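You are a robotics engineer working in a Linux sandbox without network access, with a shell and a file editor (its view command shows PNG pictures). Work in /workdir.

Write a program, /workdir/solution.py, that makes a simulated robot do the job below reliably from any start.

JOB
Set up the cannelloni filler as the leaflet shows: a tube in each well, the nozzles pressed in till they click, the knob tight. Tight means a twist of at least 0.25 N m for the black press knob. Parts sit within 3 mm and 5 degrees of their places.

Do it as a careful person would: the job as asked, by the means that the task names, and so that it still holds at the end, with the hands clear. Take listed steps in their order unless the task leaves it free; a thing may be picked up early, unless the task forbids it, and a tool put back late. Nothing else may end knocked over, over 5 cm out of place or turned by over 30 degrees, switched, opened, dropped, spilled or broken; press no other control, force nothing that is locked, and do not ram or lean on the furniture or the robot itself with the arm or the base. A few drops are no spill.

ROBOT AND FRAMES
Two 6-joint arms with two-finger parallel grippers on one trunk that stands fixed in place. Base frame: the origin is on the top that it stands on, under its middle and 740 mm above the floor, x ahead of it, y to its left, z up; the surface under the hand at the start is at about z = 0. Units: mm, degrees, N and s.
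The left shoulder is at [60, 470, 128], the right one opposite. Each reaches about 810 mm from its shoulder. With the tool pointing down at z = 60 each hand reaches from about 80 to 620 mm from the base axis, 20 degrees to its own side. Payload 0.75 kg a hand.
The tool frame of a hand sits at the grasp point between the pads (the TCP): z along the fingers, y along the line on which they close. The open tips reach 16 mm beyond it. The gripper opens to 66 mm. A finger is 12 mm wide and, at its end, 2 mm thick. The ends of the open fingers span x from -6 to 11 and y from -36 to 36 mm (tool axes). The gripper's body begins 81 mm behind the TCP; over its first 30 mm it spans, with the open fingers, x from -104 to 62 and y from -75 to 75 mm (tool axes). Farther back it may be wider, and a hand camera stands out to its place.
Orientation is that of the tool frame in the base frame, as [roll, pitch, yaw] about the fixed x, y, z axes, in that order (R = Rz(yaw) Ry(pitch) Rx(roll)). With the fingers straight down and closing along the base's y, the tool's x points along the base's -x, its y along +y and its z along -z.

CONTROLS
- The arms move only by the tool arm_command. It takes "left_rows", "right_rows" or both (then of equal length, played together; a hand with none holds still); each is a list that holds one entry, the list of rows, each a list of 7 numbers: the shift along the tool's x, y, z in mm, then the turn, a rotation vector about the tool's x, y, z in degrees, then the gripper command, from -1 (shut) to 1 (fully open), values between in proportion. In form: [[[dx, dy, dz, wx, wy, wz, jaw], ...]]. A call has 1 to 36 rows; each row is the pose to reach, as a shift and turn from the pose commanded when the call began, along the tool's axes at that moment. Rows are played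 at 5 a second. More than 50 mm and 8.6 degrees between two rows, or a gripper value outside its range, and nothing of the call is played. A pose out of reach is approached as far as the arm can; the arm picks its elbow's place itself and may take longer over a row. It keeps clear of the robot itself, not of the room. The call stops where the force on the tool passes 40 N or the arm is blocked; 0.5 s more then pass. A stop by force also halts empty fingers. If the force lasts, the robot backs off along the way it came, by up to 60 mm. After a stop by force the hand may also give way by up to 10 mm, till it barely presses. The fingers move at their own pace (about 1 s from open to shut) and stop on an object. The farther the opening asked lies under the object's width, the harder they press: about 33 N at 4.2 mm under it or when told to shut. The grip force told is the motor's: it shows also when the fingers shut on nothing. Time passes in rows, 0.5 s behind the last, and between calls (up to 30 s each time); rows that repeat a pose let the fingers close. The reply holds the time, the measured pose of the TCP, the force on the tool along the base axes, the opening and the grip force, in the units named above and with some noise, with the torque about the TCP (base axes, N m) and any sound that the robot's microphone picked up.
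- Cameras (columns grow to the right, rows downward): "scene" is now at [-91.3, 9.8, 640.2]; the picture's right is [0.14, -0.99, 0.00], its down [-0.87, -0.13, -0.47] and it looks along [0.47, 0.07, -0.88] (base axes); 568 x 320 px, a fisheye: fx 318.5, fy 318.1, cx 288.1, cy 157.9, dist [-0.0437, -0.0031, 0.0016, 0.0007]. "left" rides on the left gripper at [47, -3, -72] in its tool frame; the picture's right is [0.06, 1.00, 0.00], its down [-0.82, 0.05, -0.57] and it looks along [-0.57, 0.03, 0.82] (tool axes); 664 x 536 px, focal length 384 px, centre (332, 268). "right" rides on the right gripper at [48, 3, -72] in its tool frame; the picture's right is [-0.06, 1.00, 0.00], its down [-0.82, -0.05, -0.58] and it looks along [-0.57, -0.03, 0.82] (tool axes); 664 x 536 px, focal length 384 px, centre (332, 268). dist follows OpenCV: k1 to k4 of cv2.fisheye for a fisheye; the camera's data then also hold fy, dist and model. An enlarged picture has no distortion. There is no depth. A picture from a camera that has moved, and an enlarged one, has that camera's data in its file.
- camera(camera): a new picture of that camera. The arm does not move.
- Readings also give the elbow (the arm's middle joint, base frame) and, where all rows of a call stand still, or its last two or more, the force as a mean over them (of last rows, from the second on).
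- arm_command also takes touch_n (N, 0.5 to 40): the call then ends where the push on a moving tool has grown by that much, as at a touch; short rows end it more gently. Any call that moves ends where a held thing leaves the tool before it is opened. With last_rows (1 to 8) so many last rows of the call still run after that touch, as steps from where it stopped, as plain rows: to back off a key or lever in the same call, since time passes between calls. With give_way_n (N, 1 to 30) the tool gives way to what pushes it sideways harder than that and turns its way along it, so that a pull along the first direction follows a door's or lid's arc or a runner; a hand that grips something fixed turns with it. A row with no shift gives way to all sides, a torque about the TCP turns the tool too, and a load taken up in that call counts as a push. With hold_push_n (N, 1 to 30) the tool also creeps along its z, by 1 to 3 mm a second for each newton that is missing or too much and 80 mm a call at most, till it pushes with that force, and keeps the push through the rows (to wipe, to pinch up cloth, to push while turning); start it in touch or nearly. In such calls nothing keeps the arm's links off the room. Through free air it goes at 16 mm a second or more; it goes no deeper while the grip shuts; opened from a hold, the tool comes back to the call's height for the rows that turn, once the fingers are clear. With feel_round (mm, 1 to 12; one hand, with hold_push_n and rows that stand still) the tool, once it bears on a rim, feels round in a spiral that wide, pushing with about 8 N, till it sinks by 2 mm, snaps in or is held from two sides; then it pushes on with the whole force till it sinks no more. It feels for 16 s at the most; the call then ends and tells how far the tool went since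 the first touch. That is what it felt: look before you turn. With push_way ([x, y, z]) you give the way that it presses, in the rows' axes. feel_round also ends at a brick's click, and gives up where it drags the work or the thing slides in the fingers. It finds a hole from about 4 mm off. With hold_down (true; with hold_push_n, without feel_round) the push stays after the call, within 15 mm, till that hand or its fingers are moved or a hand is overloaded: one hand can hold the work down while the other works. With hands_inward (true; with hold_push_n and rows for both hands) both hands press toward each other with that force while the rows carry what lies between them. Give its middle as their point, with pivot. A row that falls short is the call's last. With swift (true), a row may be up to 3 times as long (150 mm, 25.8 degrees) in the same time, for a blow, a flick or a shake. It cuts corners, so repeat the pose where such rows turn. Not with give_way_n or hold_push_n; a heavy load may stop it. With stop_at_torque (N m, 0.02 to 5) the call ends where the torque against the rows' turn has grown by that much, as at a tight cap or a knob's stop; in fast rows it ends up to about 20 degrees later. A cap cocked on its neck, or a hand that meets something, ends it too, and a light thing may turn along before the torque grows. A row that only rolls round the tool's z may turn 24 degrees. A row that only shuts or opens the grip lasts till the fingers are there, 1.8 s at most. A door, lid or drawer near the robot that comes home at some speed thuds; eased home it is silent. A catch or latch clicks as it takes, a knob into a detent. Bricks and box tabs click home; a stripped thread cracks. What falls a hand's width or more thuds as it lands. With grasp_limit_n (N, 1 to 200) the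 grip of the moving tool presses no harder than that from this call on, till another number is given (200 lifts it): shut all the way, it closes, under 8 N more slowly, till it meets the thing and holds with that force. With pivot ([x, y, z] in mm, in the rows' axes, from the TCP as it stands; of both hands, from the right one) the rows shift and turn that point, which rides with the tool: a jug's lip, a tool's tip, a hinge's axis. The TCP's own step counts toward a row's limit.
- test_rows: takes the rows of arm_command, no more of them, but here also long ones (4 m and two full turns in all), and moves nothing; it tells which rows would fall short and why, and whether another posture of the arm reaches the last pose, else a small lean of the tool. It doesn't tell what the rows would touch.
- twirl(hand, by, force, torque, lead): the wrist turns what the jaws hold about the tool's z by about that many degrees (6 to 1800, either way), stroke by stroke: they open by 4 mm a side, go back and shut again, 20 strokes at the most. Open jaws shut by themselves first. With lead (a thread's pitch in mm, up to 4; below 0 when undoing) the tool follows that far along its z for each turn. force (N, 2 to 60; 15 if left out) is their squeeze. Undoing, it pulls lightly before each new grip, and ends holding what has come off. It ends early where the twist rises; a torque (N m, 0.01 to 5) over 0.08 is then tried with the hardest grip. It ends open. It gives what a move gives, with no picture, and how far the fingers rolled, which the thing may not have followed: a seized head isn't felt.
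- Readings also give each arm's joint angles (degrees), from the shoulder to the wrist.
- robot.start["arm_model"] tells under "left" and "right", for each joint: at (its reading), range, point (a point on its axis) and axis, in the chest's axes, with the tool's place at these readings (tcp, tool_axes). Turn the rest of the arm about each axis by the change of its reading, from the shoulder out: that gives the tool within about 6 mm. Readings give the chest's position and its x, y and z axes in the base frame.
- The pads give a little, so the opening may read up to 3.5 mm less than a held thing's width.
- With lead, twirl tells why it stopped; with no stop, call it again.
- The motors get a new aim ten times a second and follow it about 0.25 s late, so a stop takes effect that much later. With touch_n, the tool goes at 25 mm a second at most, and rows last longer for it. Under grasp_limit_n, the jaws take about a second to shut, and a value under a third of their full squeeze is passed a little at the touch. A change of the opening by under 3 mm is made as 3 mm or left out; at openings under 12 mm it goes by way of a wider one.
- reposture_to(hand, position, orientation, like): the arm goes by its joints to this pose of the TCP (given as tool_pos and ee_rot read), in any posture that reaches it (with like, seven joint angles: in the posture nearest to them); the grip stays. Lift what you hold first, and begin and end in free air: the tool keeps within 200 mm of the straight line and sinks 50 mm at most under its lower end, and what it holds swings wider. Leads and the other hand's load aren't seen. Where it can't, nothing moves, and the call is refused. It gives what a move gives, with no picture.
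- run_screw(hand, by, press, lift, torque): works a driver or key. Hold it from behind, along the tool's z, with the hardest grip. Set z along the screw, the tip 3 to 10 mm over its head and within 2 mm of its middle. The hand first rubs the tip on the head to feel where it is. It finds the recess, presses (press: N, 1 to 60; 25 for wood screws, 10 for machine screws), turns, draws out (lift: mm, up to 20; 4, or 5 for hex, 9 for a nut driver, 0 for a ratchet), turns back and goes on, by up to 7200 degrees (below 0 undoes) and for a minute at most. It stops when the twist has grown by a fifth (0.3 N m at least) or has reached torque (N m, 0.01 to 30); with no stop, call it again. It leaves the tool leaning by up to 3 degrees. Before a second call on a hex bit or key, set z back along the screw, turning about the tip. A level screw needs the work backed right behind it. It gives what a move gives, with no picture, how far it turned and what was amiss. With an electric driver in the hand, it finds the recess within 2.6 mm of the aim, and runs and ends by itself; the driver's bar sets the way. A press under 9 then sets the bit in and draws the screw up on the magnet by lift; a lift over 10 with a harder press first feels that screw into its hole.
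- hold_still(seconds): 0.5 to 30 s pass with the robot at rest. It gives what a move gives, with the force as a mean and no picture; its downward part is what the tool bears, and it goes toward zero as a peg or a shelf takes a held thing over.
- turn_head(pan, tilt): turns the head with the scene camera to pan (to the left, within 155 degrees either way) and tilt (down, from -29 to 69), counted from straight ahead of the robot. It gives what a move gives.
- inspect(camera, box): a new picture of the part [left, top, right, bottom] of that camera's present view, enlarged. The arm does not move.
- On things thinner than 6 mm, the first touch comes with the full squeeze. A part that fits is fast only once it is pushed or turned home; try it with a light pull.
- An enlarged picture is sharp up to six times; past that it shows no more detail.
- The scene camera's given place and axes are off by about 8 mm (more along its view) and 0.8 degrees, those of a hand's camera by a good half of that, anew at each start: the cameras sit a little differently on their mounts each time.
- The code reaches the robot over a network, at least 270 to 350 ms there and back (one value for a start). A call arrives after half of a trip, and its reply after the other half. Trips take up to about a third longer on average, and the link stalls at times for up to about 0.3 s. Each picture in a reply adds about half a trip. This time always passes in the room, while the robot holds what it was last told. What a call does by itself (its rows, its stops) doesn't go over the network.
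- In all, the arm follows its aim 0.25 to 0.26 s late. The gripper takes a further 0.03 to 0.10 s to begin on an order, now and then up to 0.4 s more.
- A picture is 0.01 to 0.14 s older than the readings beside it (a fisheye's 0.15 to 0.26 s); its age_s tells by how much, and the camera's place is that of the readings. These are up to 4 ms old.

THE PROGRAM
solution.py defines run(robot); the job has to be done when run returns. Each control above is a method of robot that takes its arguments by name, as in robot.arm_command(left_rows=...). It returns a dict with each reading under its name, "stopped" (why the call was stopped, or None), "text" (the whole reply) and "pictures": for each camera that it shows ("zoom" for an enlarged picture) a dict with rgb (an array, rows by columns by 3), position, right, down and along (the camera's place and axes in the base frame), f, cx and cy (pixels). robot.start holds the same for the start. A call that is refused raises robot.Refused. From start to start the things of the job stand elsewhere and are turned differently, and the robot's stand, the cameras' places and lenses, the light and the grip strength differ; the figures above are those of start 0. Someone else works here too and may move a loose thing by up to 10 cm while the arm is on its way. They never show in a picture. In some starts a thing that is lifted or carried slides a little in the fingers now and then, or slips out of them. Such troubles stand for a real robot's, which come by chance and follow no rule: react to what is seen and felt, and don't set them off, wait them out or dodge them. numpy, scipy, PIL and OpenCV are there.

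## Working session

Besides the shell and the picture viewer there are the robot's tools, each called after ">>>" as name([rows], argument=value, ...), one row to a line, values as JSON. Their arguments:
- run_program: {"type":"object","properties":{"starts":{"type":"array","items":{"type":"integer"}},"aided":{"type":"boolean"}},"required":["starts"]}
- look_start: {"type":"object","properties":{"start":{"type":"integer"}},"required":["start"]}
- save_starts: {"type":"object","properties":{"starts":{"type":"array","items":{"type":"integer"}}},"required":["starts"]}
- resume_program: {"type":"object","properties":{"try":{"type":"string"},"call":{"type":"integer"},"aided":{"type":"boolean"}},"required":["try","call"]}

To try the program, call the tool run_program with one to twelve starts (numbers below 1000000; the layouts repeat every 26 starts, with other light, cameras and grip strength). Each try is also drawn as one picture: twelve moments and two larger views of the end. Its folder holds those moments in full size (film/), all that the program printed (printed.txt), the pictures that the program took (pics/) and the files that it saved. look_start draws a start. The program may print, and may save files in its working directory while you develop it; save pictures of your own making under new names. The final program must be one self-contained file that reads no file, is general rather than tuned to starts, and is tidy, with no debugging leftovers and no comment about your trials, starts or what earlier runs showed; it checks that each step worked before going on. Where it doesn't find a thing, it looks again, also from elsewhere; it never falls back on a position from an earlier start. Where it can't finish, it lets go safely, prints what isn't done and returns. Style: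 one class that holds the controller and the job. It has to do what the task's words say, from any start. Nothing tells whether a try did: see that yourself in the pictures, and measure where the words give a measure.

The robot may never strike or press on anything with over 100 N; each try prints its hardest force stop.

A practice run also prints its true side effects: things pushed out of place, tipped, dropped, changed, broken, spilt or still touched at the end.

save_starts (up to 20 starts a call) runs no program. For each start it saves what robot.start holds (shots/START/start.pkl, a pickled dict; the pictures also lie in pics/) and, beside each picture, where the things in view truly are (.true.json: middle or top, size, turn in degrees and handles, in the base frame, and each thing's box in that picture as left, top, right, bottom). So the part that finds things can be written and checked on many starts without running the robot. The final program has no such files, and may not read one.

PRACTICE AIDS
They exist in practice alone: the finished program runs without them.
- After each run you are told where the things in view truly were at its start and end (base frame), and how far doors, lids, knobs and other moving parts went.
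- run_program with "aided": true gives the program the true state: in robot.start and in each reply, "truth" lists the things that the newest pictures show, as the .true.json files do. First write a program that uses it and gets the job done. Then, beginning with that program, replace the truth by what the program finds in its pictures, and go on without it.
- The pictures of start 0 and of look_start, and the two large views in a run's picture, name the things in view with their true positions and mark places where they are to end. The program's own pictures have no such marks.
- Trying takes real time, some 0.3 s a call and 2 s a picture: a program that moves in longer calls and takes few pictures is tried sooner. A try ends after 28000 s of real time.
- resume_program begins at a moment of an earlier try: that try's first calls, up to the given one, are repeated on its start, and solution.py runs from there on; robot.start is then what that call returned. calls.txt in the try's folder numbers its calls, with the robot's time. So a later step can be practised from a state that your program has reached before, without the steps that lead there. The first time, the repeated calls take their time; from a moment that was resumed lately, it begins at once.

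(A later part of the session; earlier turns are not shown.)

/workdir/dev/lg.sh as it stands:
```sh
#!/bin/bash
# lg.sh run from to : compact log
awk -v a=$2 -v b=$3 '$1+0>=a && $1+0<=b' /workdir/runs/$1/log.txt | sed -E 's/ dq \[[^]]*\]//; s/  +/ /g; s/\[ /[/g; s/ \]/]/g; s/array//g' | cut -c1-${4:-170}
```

```bash
cd /workdir; grep -n "ADVANCE nozzle\|PLAN nozzle\|snap\|pop" runs/067_start235/log.txt | cut -c1-200 | head -60; bash dev/lg.sh 067_start235 225 300 190
```

```text
439:356 ADVANCE nozzle cpu 65 wall 640
440:356 PLAN nozzle 0.4s ('right', array([ 137.7, -376.3,    5.4]), 'tilt 33', 'cost 7.6', 'slot', array([ 25. , -43.3, -20. ]))
460:375   TEXT arm_command None heard: snap
467:379 ADVANCE nozzle cpu 67 wall 683
468:379 PLAN nozzle 0.3s ('right', array([ 354.7, -399.5,    5.4]), 'tilt 45', 'cost 7.7', 'slot', array([ 50.,   0., -20.]))
487:395   TEXT arm_command None heard: snap
494:399 ADVANCE nozzle cpu 69 wall 722
495:399 PLAN nozzle 0.3s ('left', array([  82.1, -221.5,    4.6]), 'tilt 39', 'cost 8.1', 'slot', array([ 25. ,  43.3, -20. ]))
541:435 ADVANCE nozzle cpu 75 wall 786
542:435 PLAN nozzle 0.2s ('left', array([227.1, 107.7,   5.4]), 'tilt 33', 'cost 8.3', 'slot', array([-25. ,  43.3, -20. ]))
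600:482 ADVANCE nozzle cpu 82 wall 881
601:482 PLAN nozzle 0.2s ('right', array([179.1,  24.9,   5. ]), 'tilt 33', 'cost 8.5', 'slot', array([-25. , -43.3, -20. ]))
623:501   TEXT arm_command None heard: snap
630:505 ADVANCE nozzle cpu 84 wall 926
631:505 PLAN nozzle 0.2s ('left', array([233.1, 108.8,   3.4]), 'tilt 33', 'cost 9.4', 'slot', array([-25. ,  43.3, -20. ]))
646:518 ADVANCE nozzle cpu 92 wall 958
647:518 PLAN nozzle 0.2s ('left', array([227.2, 105. ,   5.6]), 'tilt 52', 'cost 8.9', 'slot', array([-25. ,  43.3, -20. ]))
669:537 ADVANCE nozzle cpu 94 wall 978
670:537 PLAN nozzle 0.2s ('left', array([ 143.9, -223.4,    5.4]), 'tilt 52', 'cost 11.6', 'slot', array([-25. ,  43.3, -20. ]))
746:598 ADVANCE nozzle cpu 99 wall 1106
747:598 PLAN nozzle 0.2s ('left', array([149.1, 180.9,   5.5]), 'tilt 33', 'cost 8.9', 'slot', array([-25. ,  43.3, -20. ]))
854:686 ADVANCE nozzle cpu 106 wall 1305
855:686 PLAN nozzle 0.2s ('left', array([136.9, -10.8,   5.4]), 'tilt 39', 'cost 9.1', 'slot', array([ 25. ,  43.3, -20. ]))
985:799 ADVANCE nozzle cpu 115 wall 1564
986:799 PLAN nozzle 0.2s ('left', array([198.1,  15.8,   5.5]), 'tilt 52', 'cost 8.5', 'slot', array([ 25. ,  43.3, -20. ]))
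1007:817 ADVANCE nozzle cpu 117 wall 1585
1008:817 PLAN nozzle 0.2s ('left', array([195.3,  16.6,   1.5]), 'tilt 33', 'cost 11.3', 'slot', array([-50.,   0., -20.]))
1115:904 ADVANCE nozzle cpu 125 wall 1759
1116:904 PLAN nozzle 0.2s ('left', array([198.7,  14.7,   5.4]), 'tilt 33', 'cost 9.9', 'slot', array([-50.,   0., -20.]))
225 put/glide l 5 pad [283.1 -74.7 118.9] err [-1. -0.7 -1.6] F [-0.3 -1.2 -5.] w 26.3 5.6
226 fit measure_grip tube share 0.84 n 58 [0.2 0.1 -0.1 0.2 -0.4 0.1]
226 fit measure_anchor base share 0.50 n 98 [0.3 0.2 -1.2 0. 0.1 -0.1]
227 put/glide l 4 pad [285.3 -71.4 113.1] err [0.5 -0.3 1.8] F [3.8 -11.3 -0.4] w 26.3 6.0
228 settle/nudge l 3 pad [285.9 -71.4 111.3] err [1.2 -0.4 -0.] F [-0.2 1.3 0.9] w 26.3 5.8
229 settle/nudge l 3 pad [284.2 -71.2 111.3] err [-0.2 -0.1 0.1] F [2.8 -8.3 -2.1] w 26.3 5.9
230 lower/nudge l 6 pad [284.6 -71.5 100.4] err [-0.4 1. 2.2] F [-3.4 7.7 -0.7] w 26.3 5.8
231 lower/nudge l 5 pad [285. -72.9 89.7] err [-0.3 0.5 1.] F [-2.3 8.3 -0.3] w 26.3 6.0
232 fit measure_grip tube share 0.85 n 39 [0.6 0.2 0.7 0. 0. 0.]
233 let_go/set_jaws l 3 pad [285.4 -74. 89.9] err [0.1 -0.5 1.2] F [-1.7 6.5 -0.5] w 37.2 0.1
234 let_go/glide l 7 pad [268.5 -59.4 127.9] err [0.4 1.9 -0.5] F [2.5 -7.9 -1.5] w 37.2 0.0
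235 fit check tube share 1.00 n 94 [2.5 -1.3 -1.8 1. 0.8 0.]
235 ADVANCE sleeve cpu 49 wall 394
235 PLAN sleeve 0.1s ('right', ([472.1, -18.8, -0.1]), 'tilt 45', 'cost 7.3', 'slot', ([0., 0., 14.]))
236 park/cross l 36 pad [382.1 418.9 297.8] err [-0.1 -0.2 1.9] F [6.4 -1.9 2.8] w 37.2 0.1
237 travel/cross r 18 pad [471.3 -51.8 118.9] err [-0.8 -1.2 0.2] F [-6.5 -4.9 -0.3] w 44.2 0.1
238 fit refit sleeve share 0.95 n 107 [-1.4 1.7 -0.6 -0.1 -0. -0.]
239 pick/glide r 4 pad [471.4 -35.1 104.1] err [0.7 0.3 -0.6] F [-6.6 -5.2 0.5] w 44.2 0.1
240 pick/glide r 6 pad [471.5 -17.7 86.9] err [0.8 -0.7 0.6] F [-6.4 -5.8 0.9] w 44.2 0.1
241 settle/nudge r 3 pad [472.6 -16.7 86.9] err [1.9 0.3 0.] F [-3. -2.6 1.1] w 44.2 0.2
242 settle/nudge r 3 pad [469.1 -17.2 84.8] err [-1.6 -0.2 -1.5] F [9.8 6.7 -2.3] w 44.2 0.1
243 settle/nudge r 3 pad [471.6 -16.1 88.8] err [0.8 0.9 2.1] F [0.4 0.2 -3.1] w 44.2 0.0
244 settle/nudge r 3 pad [469.7 -17.2 85.6] err [-0.9 -0.3 -0.6] F [0.1 0.1 2.2] w 44.2 0.0
245 pick/set_jaws r 3 pad [469.7 -17.2 85.6] err [0. 0. 0.] F [0.2 -1.1 1.1] w 27.2 16.2
246 lift/glide r 6 pad [468.3 -17.3 106.6] err [-1.4 -0.1 -4.1] F [0.7 0.8 -4.8] w 27.2 16.0
247 fit measure_grip sleeve share 0.98 n 104 [0.2 -0. -1.2 -0.7 0.1 -0.7]
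248 travel/cross r 10 pad [329.4 -93.4 298.5] err [2.2 1.4 0.2] F [7.4 5.3 2.] w 27.2 15.9
249 fit measure_grip sleeve share 0.90 n 95 [0. 0. -0. -0.1 0.4 -0.1]
249 fit measure_anchor base share 0.80 n 198 [-1.2 1. 0.2 -0. -0. 0.1]
250 put/glide r 4 pad [325. -96. 289.4] err [-0.5 -1.5 -0.1] F [6.3 5.4 2.] w 27.2 16.1
251 settle/nudge r 3 pad [325.3 -94.3 289.8] err [-0.1 0.6 0.4] F [-1.3 -0.7 0.3] w 27.2 15.7
252 settle/nudge r 3 pad [322.7 -95.2 287.7] err [-2.3 0.1 -2.1] F [5.2 5.2 2.1] w 27.2 16.2
253 settle/nudge r 3 pad [326. -96.2 289.3] err [1. -0.8 -0.2] F [-5.2 -2.9 -4.1] w 27.2 15.5
254 settle/nudge r 3 pad [325.5 -95.3 289.7] err [0.5 0.2 0.4] F [-1.4 -1.2 -1.2] w 27.2 15.4
255 lower/nudge r 6 pad [326.7 -92.8 276.7] err [-0.3 1.3 0.3] F [1. 0.4 2.2] w 27.2 15.7
256 lower/glide r 11 pad [325.8 -94. 224.9] err [0.3 0.6 1.4] F [1.5 1.1 3.1] w 27.2 15.4
257 lower/glide r 9 pad [326.2 -94.1 183.5] err [0.7 0.5 1.8] F [0.6 0.1 3.3] w 27.2 15.7
258 lower/glide r 9 pad [326.2 -93.2 141.9] err [0.6 1.4 2.1] F [0.7 -1.1 2.9] w 27.2 16.1
259 lower/glide r 9 pad [326.4 -93.6 101.5] err [0.8 0.9 3.5] F [1.6 -0.2 3.2] w 27.2 15.4
260 fit measure_grip sleeve share 0.96 n 70 [0.1 -0. -0.2 0.2 -0.4 0.2]
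261 let_go/set_jaws r 3 pad [326.3 -93.5 101.2] err [0.8 1. 3.3] F [-0.2 -0.1 2.5] w 37.2 0.1
262 let_go/glide r 7 pad [331.5 -123.7 133.] err [0.5 1.7 2.6] F [2.2 3.4 -2.6] w 37.2 0.0
263 fit check sleeve share 0.94 n 68 [0.8 0.4 -0.1 -0. -0.1 -0.]
263 ADVANCE disc cpu 50 wall 439
263 PLAN disc 0.1s ('left', ([425.9, 149.8, 0.3]), 'tilt 30', 'cost 8.6', 'slot', ([0., 0., 110.]))
264 park/cross r 17 pad [373.4 -423.8 287.7] err [-0.5 0.6 -2.2] F [0.9 0.6 -3.5] w 37.2 0.0
265 travel/cross l 24 pad [407.6 136.6 59.9] err [-0.8 1. -0.3] F [-1.2 1.4 1.6] w 50.4 0.0
266 fit refit disc share 0.95 n 263 [-5.2 7.5 -3.5 -0.8 -0.9 -0.]
267 pick/glide l 4 pad [411.2 146.9 41.7] err [1.1 -2.7 1.5] F [5.7 -8.5 -2.5] w 50.4 0.0
268 pick/glide l 6 pad [420.4 154.6 23.] err [-0.1 -2.8 5.2] F [-1.7 -1.8 10.5] w 50.7 1.2
269 settle/nudge l 4 pad [420.7 154.6 22.9] err [0.1 -2.8 5.2] F [-1.5 -2.6 15.3] w 50.4 0.5
270 settle/nudge l 4 pad [420.6 154.4 22.7] err [0. -3.1 5.] F [-4.3 -0.6 18.1] w 50.4 1.2
271 settle/nudge l 4 pad [420.5 154.4 22.6] err [-0.1 -3.1 4.8] F [-5.9 0.5 24.7] w 50.4 0.3
272 settle/nudge l 4 pad [420.1 153.9 22.3] err [-0.4 -3.5 4.5] F [-4.3 -3.7 28.3] w 50.4 0.8
273 settle/nudge l 4 pad [420.1 154. 22.3] err [-0.4 -3.5 4.5] F [-7.7 -0.7 30.4] w 50.4 0.0
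274 settle/nudge l 4 pad [420. 154.1 22.3] err [-0.5 -3.4 4.5] F [-9.7 0.4 35.] w 50.1 0.0
275 TEXT arm_command stopped in row 4 (left hand): the force on the tool passed its limit at 40 N (the readings are from after the stop); the commanded pose is now the measured one stopped i
275 settle/nudge l 4 pad [420. 153.5 22.3] err [0. 0. 0.] F [-0.7 -0.8 3.9] w 50.7 0.9
275 SETBACK Setback: the left arm was stopped: stopped in row 4 (left hand): the force on the tool passed its limit at 40 N (the readings are from after the stop); the commanded pose is now 
275 RECOVER Setback: the left arm was stopped: stopped in row 4 (left hand): the force on the tool passed its limit at 40 N (the readings are from after the stop); the commanded pose is now 
276 back_off/set_jaws l 3 pad [420.1 153.4 22.6] err [0.1 -0.1 0.2] F [1.2 -2. 1.3] w 59.4 0.1
277 back_off/glide l 7 pad [400.1 141.9 56.3] err [-0.5 2. -4.5] F [1.5 0.4 -4.6] w 59.6 0.0
278 park/cross l 25 pad [382.5 420.8 293.4] err [0.3 1.7 -2.4] F [1. 0.3 -3.4] w 59.6 0.2
279 restate left [8.9, -4.6, 0.0, 81.8, -0.2, 103.6, 9.2]
280 park/cross r 3 pad [374.1 -424.1 288.8] err [0.1 0.3 -1.] F [-5.8 -0.8 -4.9] w 37.2 0.1
281 restate right [9.0, -4.8, 0.0, 81.9, 0.1, 103.2, 8.9]
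284 SURVEY bas[327 -95 20] lea[544 -118 3] blo[262 -294 18] dis[421 157 12] pis[411 -293 20] bar[295 -609 28] noz[167 7 10] noz[135 -204 10] noz[79 -201 9] noz[157 -385 10] noz[132 -138 10] 
284 TRUTH
284 ADVANCE disc cpu 53 wall 477
284 PLAN disc 0.1s ('left', ([420.9, 157.2, -3.2]), 'tilt 30', 'cost 8.7', 'slot', ([0., 0., 110.]))
285 travel/cross l 11 pad [438. 172.4 56.9] err [0.6 0.3 0.1] F [-7.3 3.5 0.8] w 50.7 0.0
286 fit refit disc share 0.93 n 245 [1.1 -2.4 0.3 0.8 0.3 -0.4]
287 pick/glide l 4 pad [432.4 162.8 40.6] err [0.8 -0.3 -0.1] F [0.4 0. 2.] w 50.7 0.0
288 pick/glide l 6 pad [422.9 156. 22.9] err [1.1 1. 4.8] F [2.7 1.2 7.5] w 50.4 0.1
289 settle/nudge l 4 pad [423.7 153.9 22.6] err [2. -1.1 4.5] F [-7.6 5.6 9.] w 50.1 0.0
290 settle/nudge l 4 pad [423.7 154. 22.3] err [2. -1. 4.2] F [-5. 4.9 16.7] w 50.4 0.0
291 settle/nudge l 4 pad [423.7 154. 22.2] err [1.9 -1.1 4.1] F [-0.7 3.3 18.9] w 50.1 0.1
292 settle/nudge l 4 pad [423.8 154.1 22.3] err [2. -1. 4.1] F [-0.7 3.2 21.2] w 50.1 0.1
293 settle/nudge l 4 pad [423.7 154.1 22.3] err [2. -0.9 4.2] F [-2.7 4.5 24.] w 50.4 0.0
294 settle/nudge l 4 pad [423.6 154.2 22.2] err [1.8 -1. 4.1] F [7.3 1.2 29.3] w 50.4 0.1
295 settle/nudge l 4 pad [423.7 154.3 22.2] err [2. -0.7 4.1] F [12. -1.6 32.9] w 50.4 0.1
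296 settle/nudge l 4 pad [423.7 154.3 22.2] err [2. -0.7 4.1] F [10.5 -2.8 33.9] w 50.4 0.1
297 TEXT arm_command stopped in row 1 (left hand): the force on the tool passed its limit at 48 N (the readings are from after the stop); the commanded pose is now the measured one stopped i
297 pick/set_jaws l 3 pad [421.4 154.7 22.5] err [0. 0. 0.] F [-3.2 1.3 1.5] w 38.1 0.0
297 SETBACK Setback: the left arm was stopped: stopped in row 1 (left hand): the force on the tool passed its limit at 48 N (the readings are from after the stop); the commanded pose is now 
297 RECOVER Setback: the left arm was stopped: stopped in row 1 (left hand): the force on the tool passed its limit at 48 N (the readings are from after the stop); the commanded pose is now 
298 back_off/set_jaws l 3 pad [421.4 154.6 22.6] err [0. -0.1 0.1] F [-3.8 2.4 0.6] w 47.0 0.1
299 back_off/glide l 7 pad [439.1 169.8 57.1] err [-0.1 -0.6 -3.8] F [0.7 -0.2 -4.4] w 47.0 0.0
300 park/cross l 11 pad [385.4 419.9 292.] err [3.2 0.8 -3.9] F [6.4 -1.2 3.8] w 47.0 0.2
```

```bash
cd /workdir; bash dev/lg.sh 067_start235 0 150 200 | grep -v "settle/nudge" | head -150
```

```text
 0 ADVANCE preparing cpu 0 wall 0
 1 take/prepare l 19 pad [380.4 416.9 285.7] err [1.3 -2.1 -2.2] F [6.5 -1. 3.8] w 66.1 0.0
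 2 restate left [9.3, -4.8, 0.0, 82.0, 0.0, 102.8, 9.0]
 3 take/prepare r 8 pad [377.8 -417.8 287.1] err [-1.2 1.3 -0.8] F [-4.7 -0.5 -4.] w 66.1 0.1
 4 restate right [9.1, -4.9, 0.0, 82.1, 0.0, 103.3, 8.9]
 8 SURVEY bas[323 -94 18] lea[538 -111 1] blo[260 -291 17] dis[417 150 13] pis[408 -288 19] bar[298 -600 27] tub[79 -56 45] tub[312 329 45] tub[158 295 45] tub[459 278 45] tub[253 70 45] tub[281 149 4
 9 travel/cross l 24 pad [281.4 -32.6 218.8] err [-0.2 -0.1 3.4] F [-1.1 5.9 -1.6] w 66.1 0.0
 10 fit calibrate_arm base share 0.95 n 536 [-5.2 -7.9 5.6 0.8 -2.9 2.5]
 10 fit calibrate_arm fingers share 0.89 n 94 [1.4 -1.2 -3.3 0.1 -1. 0.5]
 10 calib [320.4 -90.8] [-0.1 -1.2 -0.7 0.5 0.3 0.7] [0. -0. 0.2] [-0.7 1.2 3.2 -0.1 0.7 -0.5]
 11 travel/cross l 20 pad [238.6 -14.5 192.7] err [0.4 0.1 -1.5] F [1.6 -8.2 0.3] w 66.1 0.0
 12 fit calibrate_arm base share 0.93 n 597 [-10.9 -4.7 3.1 -0.6 -0.2 -1.]
 12 fit calibrate_arm fingers share 0.87 n 92 [0.9 -0. -0. 0. -0.5 0.1]
 12 calib [335.3 -89.5] [0.4 -0.9 -0.4 -1.6 -0.3 3.5] [-0. -0. 1.4] [-1.1 1.1 2.9 -0.1 1.1 -0.4]
 14 travel/cross l 51 pad [385.6 3.3 196.1] err [-0.7 0. 0.8] F [-7.9 7. -2.9] w 66.1 0.1
 15 fit calibrate_arm base share 0.93 n 609 [1.6 -10.7 0.3 -0.9 0. 0.5]
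 15 fit calibrate_arm fingers share 0.87 n 92 [0.8 -0.2 -0.4 0. -0.2 0.1]
 15 calib [332.3 -96.5] [0.2 -0.3 -0.9 -1. -0.8 3.9] [-0. 0. 2.4] [-1.1 1.4 2.9 -0.1 1.1 -0.5]
 16 travel/cross l 10 pad [342.5 4.3 205.4] err [0.1 0.5 -0.8] F [6.2 -8. 2.1] w 66.1 0.0
 17 fit calibrate_arm base share 0.94 n 585 [-0.8 3.1 0.9 0.5 0. 0.3]
 17 calib [332.4 -95.8] [0.2 -0.3 -0.9 -1.1 -0.8 3.8] [-0. 0. 2.8] [-1.1 1.4 2.9 -0.1 1.1 -0.5]
 18 travel/cross l 13 pad [256.9 -65.4 219.9] err [-1.9 0.4 0.3] F [-3.3 11.1 -5.] w 66.1 0.0
 19 fit calibrate_arm base share 0.92 n 557 [-1.5 5.8 4.4 0.4 0.2 -0.3]
 19 calib [333.5 -96.1] [0.3 -0.1 -0.9 -1.1 -0.9 3.4] [-0. 0. 3.4] [-1.2 1.4 2.5 -0.1 1.1 -0.5]
 20 travel/cross l 8 pad [270.3 9.1 196.8] err [-0.1 -0.5 -0.6] F [3. -7.7 1.4] w 66.1 0.1
 21 fit calibrate_arm base share 0.93 n 591 [-2.3 2.4 0.4 0.7 0. 0.1]
 21 calib [333.4 -94.9] [0.3 -0.3 -0.6 -1.1 -1. 3.2] [-0. 0. 3.5] [-1.3 1.4 2.4 -0.1 1.2 -0.4]
 22 park/cross l 17 pad [383.7 421.2 296.2] err [0. 0.5 0.1] F [0.2 -1. -4.9] w 66.1 0.1
 23 travel/cross r 9 pad [351.6 -164.7 218.3] err [1.5 -0.5 1.] F [-5.3 -4.3 -2.] w 66.1 0.0
 24 fit calibrate_arm base share 0.94 n 550 [11.1 -9.2 2.9 -1.3 -3.7 2.9]
 24 fit calibrate_arm fingers share 0.98 n 105 [-3.3 0.3 -0.9 0.1 0.1 -0.1]
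 24 calib [328.9 -96.4] [-2. -0.2 -0. 1.5 1.6 -5.7] [0.2 -0.3 -0.] [3. -0.2 0.8 -0. 0.1 0.1]
 26 travel/cross r 38 pad [293.1 -36.3 217.7] err [-1. -0.3 0.4] F [-0.3 2. 3.] w 66.1 0.2
 27 fit calibrate_arm base share 0.89 n 533 [-1.3 -1.2 2.1 -0.4 0.5 0.2]
 27 fit calibrate_arm fingers share 0.99 n 105 [-0.3 0. -0.1 -0. 0.1 -0.]
 27 calib [327.5 -96.9] [-1.7 -0.6 0.4 1.5 1.3 -5.4] [0.2 -0.4 -0.1] [3.3 -0.1 0.8 0. -0.1 -0.]
 28 travel/cross r 12 pad [285.7 -165.6 133.4] err [0.3 -2.3 0.5] F [0.8 0.5 3.1] w 66.1 0.1
 29 fit calibrate_arm base share 0.94 n 536 [-0.3 0.3 1. 0.2 0.3 0.3]
 29 fit calibrate_arm fingers share 1.00 n 106 [-0.2 0.1 -0.1 0.1 -0. -0.1]
 29 calib [327.2 -96.3] [-1.5 -0.6 0.3 1.3 1.2 -5.] [0.1 -0.8 0.3] [3.4 -0.3 0.9 0. -0.1 0.]
 30 travel/cross r 11 pad [222.1 -132.4 194.4] err [-0.8 -0.6 -0.4] F [0.6 -5.5 -1.3] w 66.1 0.1
 31 fit calibrate_arm base share 0.88 n 579 [-0.2 1.1 1.8 0.4 0.1 -0.1]
 31 calib [327.3 -95.8] [-1.4 -0.5 0.2 1.3 1.2 -4.9] [0.1 -1.1 0.4] [3.3 -0.3 0.8 -0. -0.1 0.]
 33 travel/cross r 48 pad [400.6 -124.1 217.4] err [1.1 0.9 0.] F [10.9 7.3 4.7] w 66.1 0.1
 34 fit calibrate_arm base share 0.96 n 581 [-1. 0.3 -0.1 0. -0.2 -0.1]
 34 calib [327.6 -95.3] [-1.4 -0.4 0. 1.3 1.2 -4.8] [0.1 -1.3 0.] [3.3 -0.3 0.6 -0. 0. 0.1]
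 35 travel/cross r 11 pad [297.1 -159.7 138.1] err [0.6 -0.4 -1.7] F [0.7 0.5 2.8] w 66.1 0.0
 36 fit calibrate_arm base share 0.94 n 522 [-0.9 -0.3 -0.4 -0.2 0.4 0.1]
 36 calib [327.3 -95.3] [-1.3 -0.4 -0. 1.3 1.3 -4.7] [0.1 -1.4 -0.2] [3.3 -0.2 0.6 0. 0. 0.1]
 36 fit prepare base share 0.83 n 25 [-5.3 -5. -2.4 0.7 -0.6 -0.2]
 36 fit prepare base share 0.85 n 573 [5.7 7.6 8.9 0.2 -0.4 -0.8]
 36 fit prepare base share 0.81 n 546 [4.7 3.8 9.7 -0.1 -0.3 -0.8]
 36 SURVEY bas[327 -95 20] lea[544 -118 3] blo[262 -294 18] dis[426 150 15] pis[411 -293 20] bar[295 -609 28] tub[324 335 45] tub[82 -54 45] tub[167 302 45] tub[261 72 45] tub[473 280 45] tub[291 152 
 36 ADVANCE tube cpu 29 wall 81
 36 PLAN tube 0.8s ('right', ([261.1, 72.1, -0.]), 'tilt 30', 'cost 6.4', 'slot', ([-25. , -43.3, 14.]))
 37 travel/cross r 17 pad [276.9 56.9 124.6] err [1.3 1.9 9.6] F [3.5 5.9 2.2] w 44.0 0.1
 38 fit refit tube share 1.00 n 121 [-1.2 -1.3 0.4 -0.2 -0. 0.]
 38 fit refit tube share 0.99 n 89 [-1.4 -2. 0.6 -0.1 0. -0.]
 38 fit refit nozzle share 0.87 n 97 [-0.9 -0.6 -0.4 -0.1 0.1 -1.9]
 39 pick/glide r 5 pad [267. 60. 90.9] err [-1.3 -1.2 -8.1] F [0.1 0.5 2.8] w 44.0 0.1
 40 pick/glide r 5 pad [260.3 70.4 76.1] err [0.4 -0.7 -0.3] F [0.7 0.5 2.6] w 44.0 0.1
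 41 pick/set_jaws r 3 pad [259.8 71.6 75.1] err [-0.5 1.2 -1.] F [3.8 5.6 5.3] w 25.5 6.0
 42 lift/glide r 6 pad [258.4 69.1 99.2] err [-1.9 -1.2 -1.9] F [3.2 6.1 -2.8] w 25.5 5.9
 43 fit measure_grip tube share 0.97 n 70 [-0.3 -0. 1.7 -0.2 0.3 -0.1]
 44 travel/cross r 17 pad [326.1 -145. 120.9] err [-0.2 0.3 0.6] F [6.4 5.2 -0.9] w 25.5 6.1
 45 fit measure_grip tube share 0.86 n 62 [-0.1 0.1 0.1 -0.3 -0.2 -0.2]
 45 fit measure_anchor base share 0.91 n 320 [0.4 -0.2 0.2 -0.1 -0.1 0.]
 46 put/glide r 3 pad [325.1 -146.2 112.4] err [-1.4 -0.9 0.8] F [-1. -1.2 1.4] w 25.5 5.9
 52 lower/nudge r 5 pad [327.9 -144.3 99.2] err [-0.5 -0.1 0.6] F [-5.5 -4.5 -0.5] w 25.5 5.9
 53 lower/nudge r 5 pad [329. -143.7 90.] err [-0.7 -0.3 0.9] F [-4.2 -3.6 0.9] w 25.5 6.2
 54 fit measure_grip tube share 0.96 n 46 [0. 0. -0. -0.2 0.1 -0.1]
 55 let_go/set_jaws r 3 pad [329.5 -143.4 90.] err [-0.2 -0. 0.9] F [-0.8 -0.4 1.6] w 37.5 0.1
 56 let_go/glide r 7 pad [341.7 -162.4 127.6] err [-2.3 -1.4 -0.3] F [0.4 1.2 -4.6] w 37.5 0.1
 57 fit check tube share 0.97 n 97 [-0.7 -0.1 0.1 -0.2 -0.2 0.]
 57 ADVANCE tube cpu 32 wall 115
 57 PLAN tube 0.6s ('right', ([81.9, -53.8, 0.1]), 'tilt 30', 'cost 7.5', 'slot', ([25. , -43.3, 14.]))
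 58 travel/cross r 15 pad [103.8 -56.4 114.9] err [-0.5 1.2 -0.1] F [-0.2 1.2 2.3] w 44.5 0.1
 59 fit refit tube share 0.93 n 114 [0.5 -1.6 -0.6 -0.3 -0.2 0.5]
 59 fit refit nozzle share 0.87 n 52 [0.7 -2. -0.9 -0.1 -0. -1.2]
 60 pick/glide r 4 pad [96.5 -57.9 99.2] err [1.3 -0.5 1.1] F [0.5 -0.2 2.1] w 44.5 0.0
 61 pick/glide r 6 pad [82.4 -55.1 75.1] err [-0. 0.1 -0.4] F [1.6 0. 2.3] w 44.5 0.1
 62 pick/set_jaws r 3 pad [81.6 -55.8 74.1] err [-0.8 -0.7 -1.] F [-0.3 -1.8 2.7] w 25.5 5.6
 63 lift/glide r 6 pad [80.8 -57.5 98.5] err [-1.6 -2.4 -1.6] F [0.2 0.8 -4.] w 25.5 5.5
 64 fit measure_grip tube share 0.94 n 68 [-0.6 -0. 1.4 -0.1 -0.2 -0.1]
 65 travel/cross r 18 pad [370.4 -119.5 120.2] err [0.8 1.3 0.] F [2.8 2.2 1.8] w 25.5 5.7
 66 fit measure_grip tube share 0.90 n 65 [-0. 0. 0. -0. -0. -0.]
 66 fit measure_anchor base share 0.93 n 317 [0.5 0.6 1.1 0. -0.1 -0.]
 67 put/glide r 3 pad [369.3 -120.7 111.9] err [-0.4 -0.6 -0.4] F [2.5 0.3 2.1] w 25.5 5.7
 68 lower/nudge r 6 pad [371.1 -118.5 100.3] err [0.2 0.6 1.] F [-6.1 -5.2 -1.] w 25.5 5.6
 69 lower/nudge r 5 pad [371.3 -118.4 90.3] err [-0.7 -0. 0.5] F [-6.9 -4.1 0.1] w 25.5 5.5
 70 fit measure_grip tube share 0.92 n 44 [0. 0.1 0. -0.1 0.1 -0.1]
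 71 let_go/set_jaws r 3 pad [371.7 -117.9 90.] err [-0.3 0.5 0.2] F [-7.7 -5.5 -0.6] w 37.5 0.2
 72 let_go/glide r 7 pad [390.2 -131.8 127.7] err [-1.2 -1. -0.7] F [-7.3 -4.4 -1.9] w 37.5 0.1
 73 fit check tube share 0.99 n 119 [-0.6 0.3 -0.1 -0.3 -0.1 0.]
 73 ADVANCE tube cpu 34 wall 139
 73 PLAN tube 0.5s ('left', ([473.2, 280.1, -0.]), 'tilt 30', 'cost 8.9', 'slot', ([50., 0., 14.]))
 74 park/cross r 11 pad [374.7 -424.9 287.5] err [0.7 -0.5 -2.3] F [6.7 0.6 2.6] w 37.5 0.1
 75 travel/cross l 16 pad [474.4 303.1 116.7] err [1. 0.5 1.7] F [1.5 0.2 2.1] w 44.0 0.1
 76 fit refit tube share 1.00 n 121 [-4.8 4.1 -1.4 -0.3 -0.6 -0.]
 77 pick/glide l 4 pad [467.5 296.9 95.8] err [-0.5 -0.5 -1.3] F [0.6 0.5 2.] w 44.0 0.0
 78 pick/glide l 6 pad [468.6 285.5 74.3] err [0.4 1.1 -0.3] F [0.5 -0.1 3.3] w 44.0 0.0
 80 pick/set_jaws l 3 pad [467.6 283.2 73.4] err [-0.2 -1.1 -0.4] F [0. -0.2 1.8] w 26.3 7.2
 81 lift/glide l 6 pad [466.1 282.8 97.7] err [-1.6 -1.5 -1.1] F [1. -0.3 -4.3] w 26.3 7.7
 82 fit measure_grip tube share 0.59 n 45 [0.2 -0.2 -0.4 0.8 -0.1 0.5]
 82 fit measure_grip tube share 0.64 n 47 [-1.7 -0.7 4. 0.4 -0.4 0.3]
 82 fit measure_grip tube share 0.86 n 60 [-0.4 -3. 1.5 -1.5 -0.4 0.3]
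 83 travel/cross l 14 pad [368.5 -71.3 119.6] err [0.3 0.9 -0.6] F [1. -1.6 2.5] w 26.3 7.1
 84 fit measure_grip tube share 0.84 n 59 [-0. -0. 0. -0. -0.1 -0.]
 84 fit measure_anchor base share 0.89 n 228 [2. 1.4 -0.9 -0.3 -0.1 -0.1]
 85 put/glide l 3 pad [368.6 -70.2 108.6] err [-0.3 -0.3 -1.9] F [7.3 -10.7 0.3] w 26.3 6.9
 86 lower/nudge l 5 pad [370.3 -72.7 104.2] err [0.4 -1.9 6.7] F [-5.5 8. 1.5] w 26.3 7.2
 87 put/glide l 5 pad [370.3 -70.7 122.3] err [1.4 -0.9 2.8] F [4. -6.5 -1.5] w 26.3 7.1
 88 fit measure_grip tube share 0.81 n 57 [-0. 0. 0.1 -0. -0.1 -0.]
 88 fit measure_anchor base share 0.93 n 235 [1.7 1.6 -1. -0.3 -0.1 -0.1]
 89 put/glide l 4 pad [367.3 -68.8 108.2] err [-1.4 1. -2.2] F [-2.7 1.9 1.1] w 26.3 7.0
 96 lower/nudge l 5 pad [368.1 -71.3 98.5] err [-0.8 -0.9 1.1] F [-5.7 9.7 -0.7] w 26.3 6.7
 97 lower/nudge l 5 pad [369.4 -72. 90.1] err [-0. -0.9 2.2] F [-6. 9.4 -0.6] w 26.3 7.1
 98 fit measure_grip tube share 0.80 n 37 [0.3 -0. 0. -0. 0.1 -0.]
 99 let_go/set_jaws l 3 pad [368.8 -72.9 91.] err [-0.7 -1.8 3.1] F [-5.4 8.4 -1.3] w 37.2 0.1
100 let_go/glide l 7 pad [365.6 -50.7 127.1] err [-1.6 -1.6 0.] F [6.8 -9.3 -0.9] w 37.2 0.1
101 fit check tube share 1.00 n 100 [-1. -0.4 0.2 -0.3 0.1 0.]
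101 ADVANCE tube cpu 37 wall 176
101 PLAN tube 0.4s ('left', ([289.4, 149.7, 0.6]), 'tilt 30', 'cost 8.9', 'slot', ([-50., 0., 14.]))
102 travel/cross l 10 pad [304.5 165.7 119.1] err [0.7 -1.6 3.7] F [0.9 -0.7 2.4] w 44.2 0.0
103 fit refit tube share 0.95 n 115 [-2.8 2. -3.4 -0. -0.3 0.6]
104 pick/glide l 5 pad [293.7 163.1 94.3] err [-0.9 1.1 -1.4] F [0.8 0.3 3.] w 44.2 0.1
105 pick/glide l 6 pad [288. 152.3 70.9] err [1.6 0.4 -2.3] F [0.8 -0.7 2.6] w 44.2 0.1
108 pick/set_jaws l 3 pad [287. 150.9 75.5] err [0.9 -0.8 1.1] F [1. 0.3 0.3] w 25.5 4.9
109 lift/glide l 6 pad [285.3 151.9 98.] err [-0.8 0.2 -1.4] F [0. -0.8 -4.7] w 25.5 4.9
110 fit measure_grip tube share 0.52 n 37 [-0.2 -0.6 0.7 0.7 -0. 0.4]
110 fit measure_grip tube share 0.67 n 48 [-1.6 -1.1 1.3 0.4 0.6 0.3]
110 fit measure_grip tube share 0.96 n 66 [-0.1 -3.1 0.8 -1. -0.2 -0.2]
112 travel/cross l 48 pad [281.2 -121.5 123.9] err [-0.2 0.2 0.9] F [0. -1.4 1.9] w 25.5 4.7
113 fit measure_grip tube share 0.90 n 62 [0. -0. -0. 0.1 0.1 0.]
113 fit measure_anchor base share 0.55 n 127 [1.5 0.4 -1.7 0.4 -0. -0.2]
114 put/glide l 3 pad [280.5 -122.1 113.8] err [-0.9 -0.4 -0.2] F [-0.5 -1.1 3.5] w 25.5 5.0
116 lower/nudge l 5 pad [282.6 -124.7 106.5] err [0.4 -2. 5.5] F [-0.8 2.1 2.2] w 25.5 4.7
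117 put/glide l 5 pad [283.4 -120.7 120.9] err [2.1 1. -2.1] F [0.2 -1.1 -3.8] w 25.5 5.1
118 fit measure_grip tube share 0.84 n 58 [-0. -0.1 -0.2 -0.3 0.5 -0.2]
118 fit measure_anchor base share 0.51 n 119 [1.1 1. -2.2 0.1 0.1 0.1]
119 put/glide l 3 pad [281.6 -123.5 113.2] err [0.2 -1.7 -0.7] F [0.4 -4.2 2.9] w 25.5 4.9
121 lower/nudge l 6 pad [282.3 -124.1 106.8] err [0.4 -1.6 6.] F [-0.2 -0.9 1.5] w 25.5 5.0
122 put/glide l 5 pad [281.1 -121.2 123.8] err [-0.3 0.6 0.9] F [3.5 -9.1 -1.9] w 25.5 4.9
123 fit measure_grip tube share 0.88 n 61 [0. 0. 0. -0. 0. -0.]
123 fit measure_anchor base share 0.48 n 107 [1.8 0.6 -2.6 0.1 0. -0.1]
124 put/glide l 4 pad [281.5 -121.6 110.] err [1. 0.6 -3.8] F [1.2 -3.7 1.8] w 25.5 4.7
126 lower/nudge l 6 pad [280.8 -125.9 106.2] err [0.3 -3.1 5.4] F [-3.2 12. -1.3] w 25.5 4.7
127 put/glide l 5 pad [279.1 -121.5 122.7] err [-1.4 0.7 -0.2] F [1.5 -1.6 -3.6] w 25.5 4.9
128 fit measure_grip tube share 0.93 n 64 [0. -0.1 -0.2 -0.1 0.2 -0.1]
128 fit measure_anchor base share 0.55 n 126 [1. 0.1 -2. 0.2 -0.1 -0.]
```

```bash
cd /workdir; cat src/4_see.py
```

```text
    # ---- Looking.

    def missing(self, kind):
        return SHAPES[kind].count - sum(thing.kind == kind for thing in self.things)

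    def without(self, view, *left_out):
        """The view with all known things but these as what may hide something."""
        others = [(thing.shape, thing.pose) for thing in self.things if not any(thing is out for out in left_out)]
        return Record(**{**vars(view), 'blockers': view.blockers + others})

    def hand_view(self, arm):
        picture = self.robot.camera(camera=arm.hand)['pictures'][arm.hand]
        tool = self.tool(arm)
        if arm.held:
            arm.held.pose = tool @ inverse(arm.grip)
        others = [other for other in self.arms if other is not arm]
        return make_view(picture, tool @ arm.mount, [(fingers(self.width(arm)), tool)] + self.robot_parts(others))

    def head_views(self):
        """The whole table in three enlarged pictures of the head camera, with both arms out of the way."""
        for arm in self.arms:
            self.park(arm)
        if abs(np.array(self.reply['head pan, tilt']) - [0, self.head_tilt]).max() > 1:
            self.reply = self.robot.turn_head(pan=0, tilt=self.head_tilt)
        views = []
        for left in (30, 154, 278):
            picture = self.robot.inspect(camera='scene', box=[left, 30, left + 260, 290])['pictures']['zoom']
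            pose = shift(*picture['position'])
            pose[:3, :3] = np.c_[picture['right'], picture['down'], picture['along']]
            views.append(make_view(picture, self.head_error @ pose, self.robot_parts(self.arms)))
        return views

    def collides(self, shape, pose):
        """Whether a thing at the pose would stick in a wall or in another thing; off the table, in one of its kind."""
        skin = apply(pose, shape.skin)
        if skin[:, X].max() > self.table[1] + 15 or skin[:, Y].min() < self.table[2] - 15:
            return True
        others = [(thing.shape, thing.pose) for thing in self.things if thing.shape is shape or at_rest(shape, pose)]
        for other, where in others + self.robot_parts([]):
            between = inverse(where) @ pose
            if norm(apply(between, shape.centre) - other.centre) < shape.radius + other.radius:
                inner, outer = (s.centre + 0.75 * (s.skin - s.centre) for s in (shape, other))
                if min(distance(other, apply(between, inner)).min(), distance(shape, apply(inverse(between), outer)).min()) < -0.5:
                    return True
                if norm(apply(between, shape.middle) - other.middle) < 18:
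                    return True
        return False

    def on_table(self, view, kind, area):
        """Fits of a kind of thing as it is set out; a lost part may lie in any way, and has to show more plainly."""
        shape, lost = SHAPES[kind], kind in self.lost
        view.colours = {**view.colours, shape.colour: unexplained(view, shape)}
        if kind == 'leaflet':
            fits = [locate(view, shape, pose, about_middle(shape, pose), [7, 7, 3, 0.3, 0.3, 1.5], tries=1200)
                    for pose in sightings(view, shape, table_poses(view, shape, shape.rests, area, np.arange(-9, 10, 3)))]
        else:
            fits = [refine(view, shape, pose, about_middle(shape, pose), [4, 4, 0.5, 0.2, 0.2, 10], reaches=(5, 4, 3, 3, 2, 2))
                    for pose in sightings(view, shape, table_poses(view, shape, shape.rests[:None if lost else 1], area))]
        for fit in fits:
            fit.quality = quality(view, shape, fit)
            fit.quality += 0.25 * (lost and fit.share > 0.7 and stands_free(view, shape, fit.pose))
            fit.sure = fit.quality > 0.55 or not lost
        return fits

    def seated(self, view, kind):
        """Fits of a lost part that has dropped into one of its places. As these are few, less quality will do."""
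        anchor, slots = self.slots(kind)
        fits = [locate(view, SHAPES[kind], seat, seat, [1.5, 1.5, 3, 1.5, 1.5, 8], blur=1.5, tries=1200) for seat in anchor.pose @ slots]
        for fit in fits:
            fit.quality, fit.sure = quality(view, SHAPES[kind], fit) + 0.15, True
        return [fit for fit in fits if fit.share > 0.66]

    def perched(self, view, kind):
        """Fits of a lost part that lies on other things, near where it was lost."""
        shape = SHAPES[kind]
        view.colours = {**view.colours, shape.colour: unexplained(view, shape, twins=True)}
        poses = sightings(view, shape, perched_poses(view, shape, self.supports(), area_round(self.lost[kind], 180)))
        fits = [locate(view, shape, pose, about_middle(shape, pose), [3, 3, 4, 4, 4, 10], blur=1.5, tries=1200) for pose in poses]
        for fit in fits:
            fit.quality, fit.sure = quality(view, shape, fit) - 0.05, False
        return [fit for fit in fits if fit.share > 0.66]

    def supports(self):
        return [(thing.shape, thing.pose) for thing in self.things if thing.kind != 'leaflet']

    def discover(self, views, kinds, area=None, witnesses=()):
        """Adds the missing things of these kinds that the views show. Doubtful ones have to show in a witness, too."""
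        for kind in filter(self.missing, kinds):
            shape, fits = SHAPES[kind], []
            for view in views:
                fits += self.on_table(self.without(view), kind, self.table if area is None else area)
                if kind in self.lost and kind == self.to_do()[0]:
                    fits += self.seated(self.without(view), kind)
                if kind in self.lost and witnesses:
                    fits += self.perched(self.without(view), kind)
            for fit in sorted(fits, key=lambda fit: -fit.quality):
                thing, middle = Record(kind=kind, shape=shape, pose=fit.pose, placed=False), apply(fit.pose, shape.middle)
                mirage = len(views) > 1 and any(kind == what and norm(middle - where) < 20 for what, where in self.mirages)
                if fit.quality < convincing(shape) or not self.missing(kind) or mirage or self.collides(shape, fit.pose):
                    continue
                if fit.sure or self.borne_out([view for view in witnesses if self.shown(view, thing) > 0.4], thing):
                    self.things.append(thing)
                else:
                    self.hunches.append(middle)

    def borne_out(self, views, thing):
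        fits = (self.refit(view, thing, 3) for view in views)
        return any(fit.quality > convincing(thing.shape) and norm(fit.change[:2]) < 10 for fit in fits)

    def measure_table(self, views):
        """Takes the table's extent from its colour. It reaches at least as far to the sides as the arms' feet on it."""
        spots = grid([-60, 1000, -900, 900], 10).reshape(180, -1, 3)
        green = np.any([has_colour(view, 'green', spots) for view in views], 0)
        xs, ys = spots[0, green.sum(0) > 15, X], spots[green.sum(1) > 15, 0, Y]
        if len(xs) > 60 and len(ys) > 60:
            self.table = np.array([xs.min(), xs.max(), min(ys.min(), shoulder('right')[Y] - 90), max(ys.max(), shoulder('left')[Y])])

    def refit(self, view, thing, spread):
        """Fits a loose thing, about spread mm from where it is thought to be."""
        view = self.without(view, thing)
        rise, lean = (1.5, 0.4) if at_rest(thing.shape, thing.pose) else (spread, spread)
        fit = locate(view, thing.shape, thing.pose, about_middle(thing.shape, thing.pose),
                     [spread, spread, rise, lean, lean, 2 * spread], blur=spread / 3, tries=1200)
        fit.quality = quality(view, thing.shape, fit)
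        return fit

    def shown(self, view, thing):
        """The share of a thing that the view should show."""
        return in_sight(self.without(view, thing), apply(thing.pose, thing.shape.marks)).mean()

    def survey(self, views=None):
        """Forgets the loose parts that are no longer where they were, and finds all that the head camera shows."""
        views = views or self.head_views()
        for thing in [thing for kind in STEPS for thing in self.loose(kind)]:
            telling = [view for view in views if self.shown(view, thing) > 0.6]
            if telling and not self.borne_out(telling, thing):
                self.forget(thing)
        self.hunches = []
        self.discover(views, LARGE_FIRST)
        return views

    def forget(self, thing):
        self.things = [other for other in self.things if other is not thing]
        self.lost[thing.kind] = apply(thing.pose, thing.shape.middle)

    def disbelieve(self, thing):
        """Forgets a part that isn't where it seemed to be; the head camera alone won't do to find it there again."""
        self.forget(thing)
        self.mirages.append((thing.kind, self.lost[thing.kind]))

    def viewpoints(self, arm, point, ranges, gap):
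        """Joint angles from which the hand camera has the point in the free upper part of its picture."""
        azimuth, tilt, lean, away = (v.ravel() for v in np.meshgrid(AZIMUTHS[::2], (5, 20, 35), (-20, 0, 20), ranges))
        tools = turn(Z, azimuth) @ turn(Y, 180 + tilt) @ turn(X, lean)
        seen = apply(tools @ arm.mount, [0, 0, 0]) + away[:, None] * ((tools @ arm.mount)[:, :3, :3] @ [0, -0.37, 0.93])
        q = self.solve(arm, shift(*(point - seen).T) @ tools)
        q = q[joint_margin(q - arm.offset) > 4]
        gaps, heights = self.clearance(arm, q, FULL_OPENING)
        return q[(gaps > gap) & (heights > 115)]

    def doubts(self, views):
        """Spots on the table and on the things, and how much each is worth a look after these views."""
        spots = grid(self.table, 15)
        spots[:, Z] = relief([(thing.shape, thing.pose) for thing in self.things if thing.kind != 'leaflet'],
                             self.table)(spots[:, X], spots[:, Y]).clip(0) + 10
        for shape, pose in [(thing.shape, thing.pose) for thing in self.things] + self.robot_parts([]):
            spots = spots[distance(shape, apply(inverse(pose), spots)) > 8]
        spots = spots[(spots[:, X] > 0) & (np.min([norm(spots - shoulder(hand), axis=1) for hand in SIDE], 0) < 720)]
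        doubt = np.where(np.any([in_sight(self.without(view), spots) for view in views], 0), 0.01, 1.0)
        doubt /= 1 + (norm(spots - self.base.pose[:3, 3], axis=1) / 200) ** 2
        for place in [self.lost[kind] for kind in filter(self.missing, self.lost)] + self.hunches[:3]:
            doubt += 0.5 / (1 + (norm((spots - place)[:, :2], axis=1) / 100) ** 4)
        return spots, doubt

    def search(self, views=None):
        """Looks for missing parts: with the head camera, then with the hands where that one can't see."""
        views = self.survey(views)
        spots, doubt = self.doubts(views)
        for _ in range(14):
            if not any(map(self.missing, STEPS)):
                return
            best = spots[np.argmax([doubt[norm(spots - spot, axis=1) < 70].sum() for spot in spots])]
            options = [(arm, q) for arm in self.arms for q in self.viewpoints(arm, best, (220, 300), 20)]
            arm, q = max(options, key=lambda option: self.prospect(*option, spots, doubt), default=(None, None))
            if arm and self.attempt(self.travel, arm, q, FULL_OPENING):
                view = self.hand_view(arm)
                self.discover([view], LARGE_FIRST, witnesses=views)
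                views = views + [view]
                doubt[in_sight(self.without(view), spots)] *= 0.05
            doubt[norm(spots - best, axis=1) < 40] *= 0.2
        self.mirages = []
        for kind in filter(self.missing, STEPS):
            self.lost[kind] = self.base.pose[:3, 3]

    def prospect(self, arm, q, spots, doubt):
        """How much doubt about the spots a picture from these joint angles would settle."""
        tool = self.tool(arm, q)
        view = Record(pose=tool @ arm.mount, f=384, centre=np.array([332, 268]), rgb=np.empty((330, 664, 0)), blockers=[])
        likely = np.argsort(-doubt)[:120]
        return doubt[likely][in_sight(self.without(view), spots[likely])].sum()

    def loose(self, kind):
        return [thing for thing in self.things if thing.kind == kind and not thing.placed]

    # ---- Calibration.

    def note(self, arm, view, fit, of_base):
        """Keeps a measured pose of the base or of the fingers for the calibration."""
        floor = np.diag(1 / np.square([0.4, 0.4, 0.5, 0.15, 0.15, 0.15]))
        values, vectors = np.linalg.eigh(floor - floor @ np.linalg.solve(floor + fit.information, floor))
        self.evidence.append(Record(arm=arm, reading=self.reading(arm), seen=inverse(view.pose) @ fit.pose, of_base=of_base,
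                                    weight=(vectors * np.sqrt(values.clip(0))).T))

    def calibrate(self):
        """Fits the base's place and each arm's joint offsets, stand and camera mount to the evidence."""
        groups = [(arm, [e for e in self.evidence if e.arm is arm]) for arm in self.arms]
        groups = [(arm, group) for arm, group in groups if group]
        prior = np.r_[20, 20, 5, np.tile([1, 0.8, 0.8, 3, 3, 3, 1, 1, 1, 3, 2, 4.3, 0.4, 0.4, 0.4], 2)]
        first = self.first_base

        def adopt(x):
            self.base.pose = shift(*x[:2]) @ first @ turn(Z, x[2])
            for arm, values in zip(self.arms, x[3:].reshape(2, 15)):
                arm.offset, arm.stand, arm.mount = values[:6], values[6:9], CAMERA_MOUNT[arm.hand] @ twist(values[9:])

        def misfit(x):
            adopt(x)
            errors = []
            for arm, group in groups:
                base = inverse(self.tool(arm, np.array([e.reading for e in group]) + arm.offset)) @ self.base.pose
                wanted = inverse(arm.mount) @ np.where([[[e.of_base]] for e in group], base, np.eye(4))
                gaps = untwist(inverse(np.array([e.seen for e in group])) @ wanted)
                errors.append((np.array([e.weight for e in group]) @ gaps[..., None])[..., 0])
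            return np.vstack(errors)

        before = [arm.offset.copy() for arm in self.arms]
        x, trust = np.zeros(33), 1.0
        for _ in range(7 if groups else 0):
            errors = misfit(x)
            slopes = np.array([(trust * (misfit(x + 0.01 * unit) - errors)).ravel() / 0.01 for unit in np.eye(33)])
            x -= np.linalg.solve(slopes @ slopes.T + np.diag(prior ** -2), slopes @ (trust * errors).ravel() + x / prior ** 2)
            trust = (1 + (norm(misfit(x), axis=1, keepdims=True) / 6) ** 2) ** -0.5
        adopt(x)
        for arm, offset in zip(self.arms, before):
            arm.goal = arm.goal + arm.offset - offset

    def calibrate_arm(self, arm):
        """Looks at the base from several postures; the first pictures also show where the fingers are."""
        options = self.viewpoints(arm, apply(self.base.pose, [0, 0, 20]), (230, 300), 28)
        spread = options * [1, 1, 0.7, 1, 1.3, 0.5]
        chosen = [np.argmin(norm(spread - spread.mean(0), axis=1))]
        while len(chosen) < 10:
            chosen.append(np.argmax(norm(spread[:, None] - spread[chosen], axis=2).min(1)))
        chosen[1:6] = sorted(chosen[1:6], key=lambda i: options[i, 5])
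        good, finger_views = 0, 0
        for q in options[chosen]:
            self.travel(arm, q, FULL_OPENING)
            view = self.hand_view(arm)
            fit = locate(self.without(view, self.base), self.base.shape, self.base.pose, view.pose,
                         np.array([9, 9, 9, 3, 3, 5]) * (1 if good < 3 else 0.5), blur=4.0, tries=6000)
            if fit.share > 0.78 and fit.count > 150:
                self.note(arm, view, fit, True)
                good += 1
            if finger_views < 3:
                view.blockers = []
                fit = locate(view, fingers(self.width(arm)), self.tool(arm), view.pose, [3, 2, 4, 0.4, 0.4, 0.4], blur=0.8)
                if fit.share > 0.75:
                    self.note(arm, view, fit, False)
                    finger_views += 1
            self.calibrate()
            if good == 6:
                return
        if good < 4:
            raise RuntimeError('the %s camera does not make out the base' % arm.hand)

    def prepare(self):
        """Gets the arms out of the way, finds everything on the table and calibrates arms and cameras."""
        for arm in self.arms:
            self.follow(arm, [arm.goal - [0, 18, 0, 0, 0, 0], PARKED], 42.0)
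            self.restate_order(arm)
        for tilt, ahead in ((62, 0), (62, 22), (62, -22), (57, 0), (65, 0)):  # the camera's place is least sure along its view
            self.things, self.head_tilt, self.head_error = [], tilt, shift(*apply(turn(Y, tilt), [ahead, 0, 0]))
            views = self.head_views()
            self.measure_table(views)
            self.discover(views, FIXTURES)
            if not any(map(self.missing, FIXTURES)):
                break
        if self.missing('base'):
            raise RuntimeError("the filler's base is not in sight")
        self.base = self.the('base')
        self.first_base = shift(*self.base.pose[:2, 3]) @ turn(Z, untwist(self.base.pose)[5])
        self.survey(views)
        for arm in self.arms:
            self.calibrate_arm(arm)
        fits = [locate(view, self.base.shape, self.base.pose, view.pose, [8, 8, 12, 0.8, 0.8, 0.8], blur=3.0) for view in views]
        correction = self.base.pose @ inverse(max(fits, key=lambda fit: fit.merit).pose)
        self.head_error = correction @ self.head_error
        for view in views:
            view.pose = correction @ view.pose
        self.things, self.lost = [self.base], {}
        self.measure_table(views)
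        self.discover(views, FIXTURES)
        self.search(views)
        self.ready = True
```

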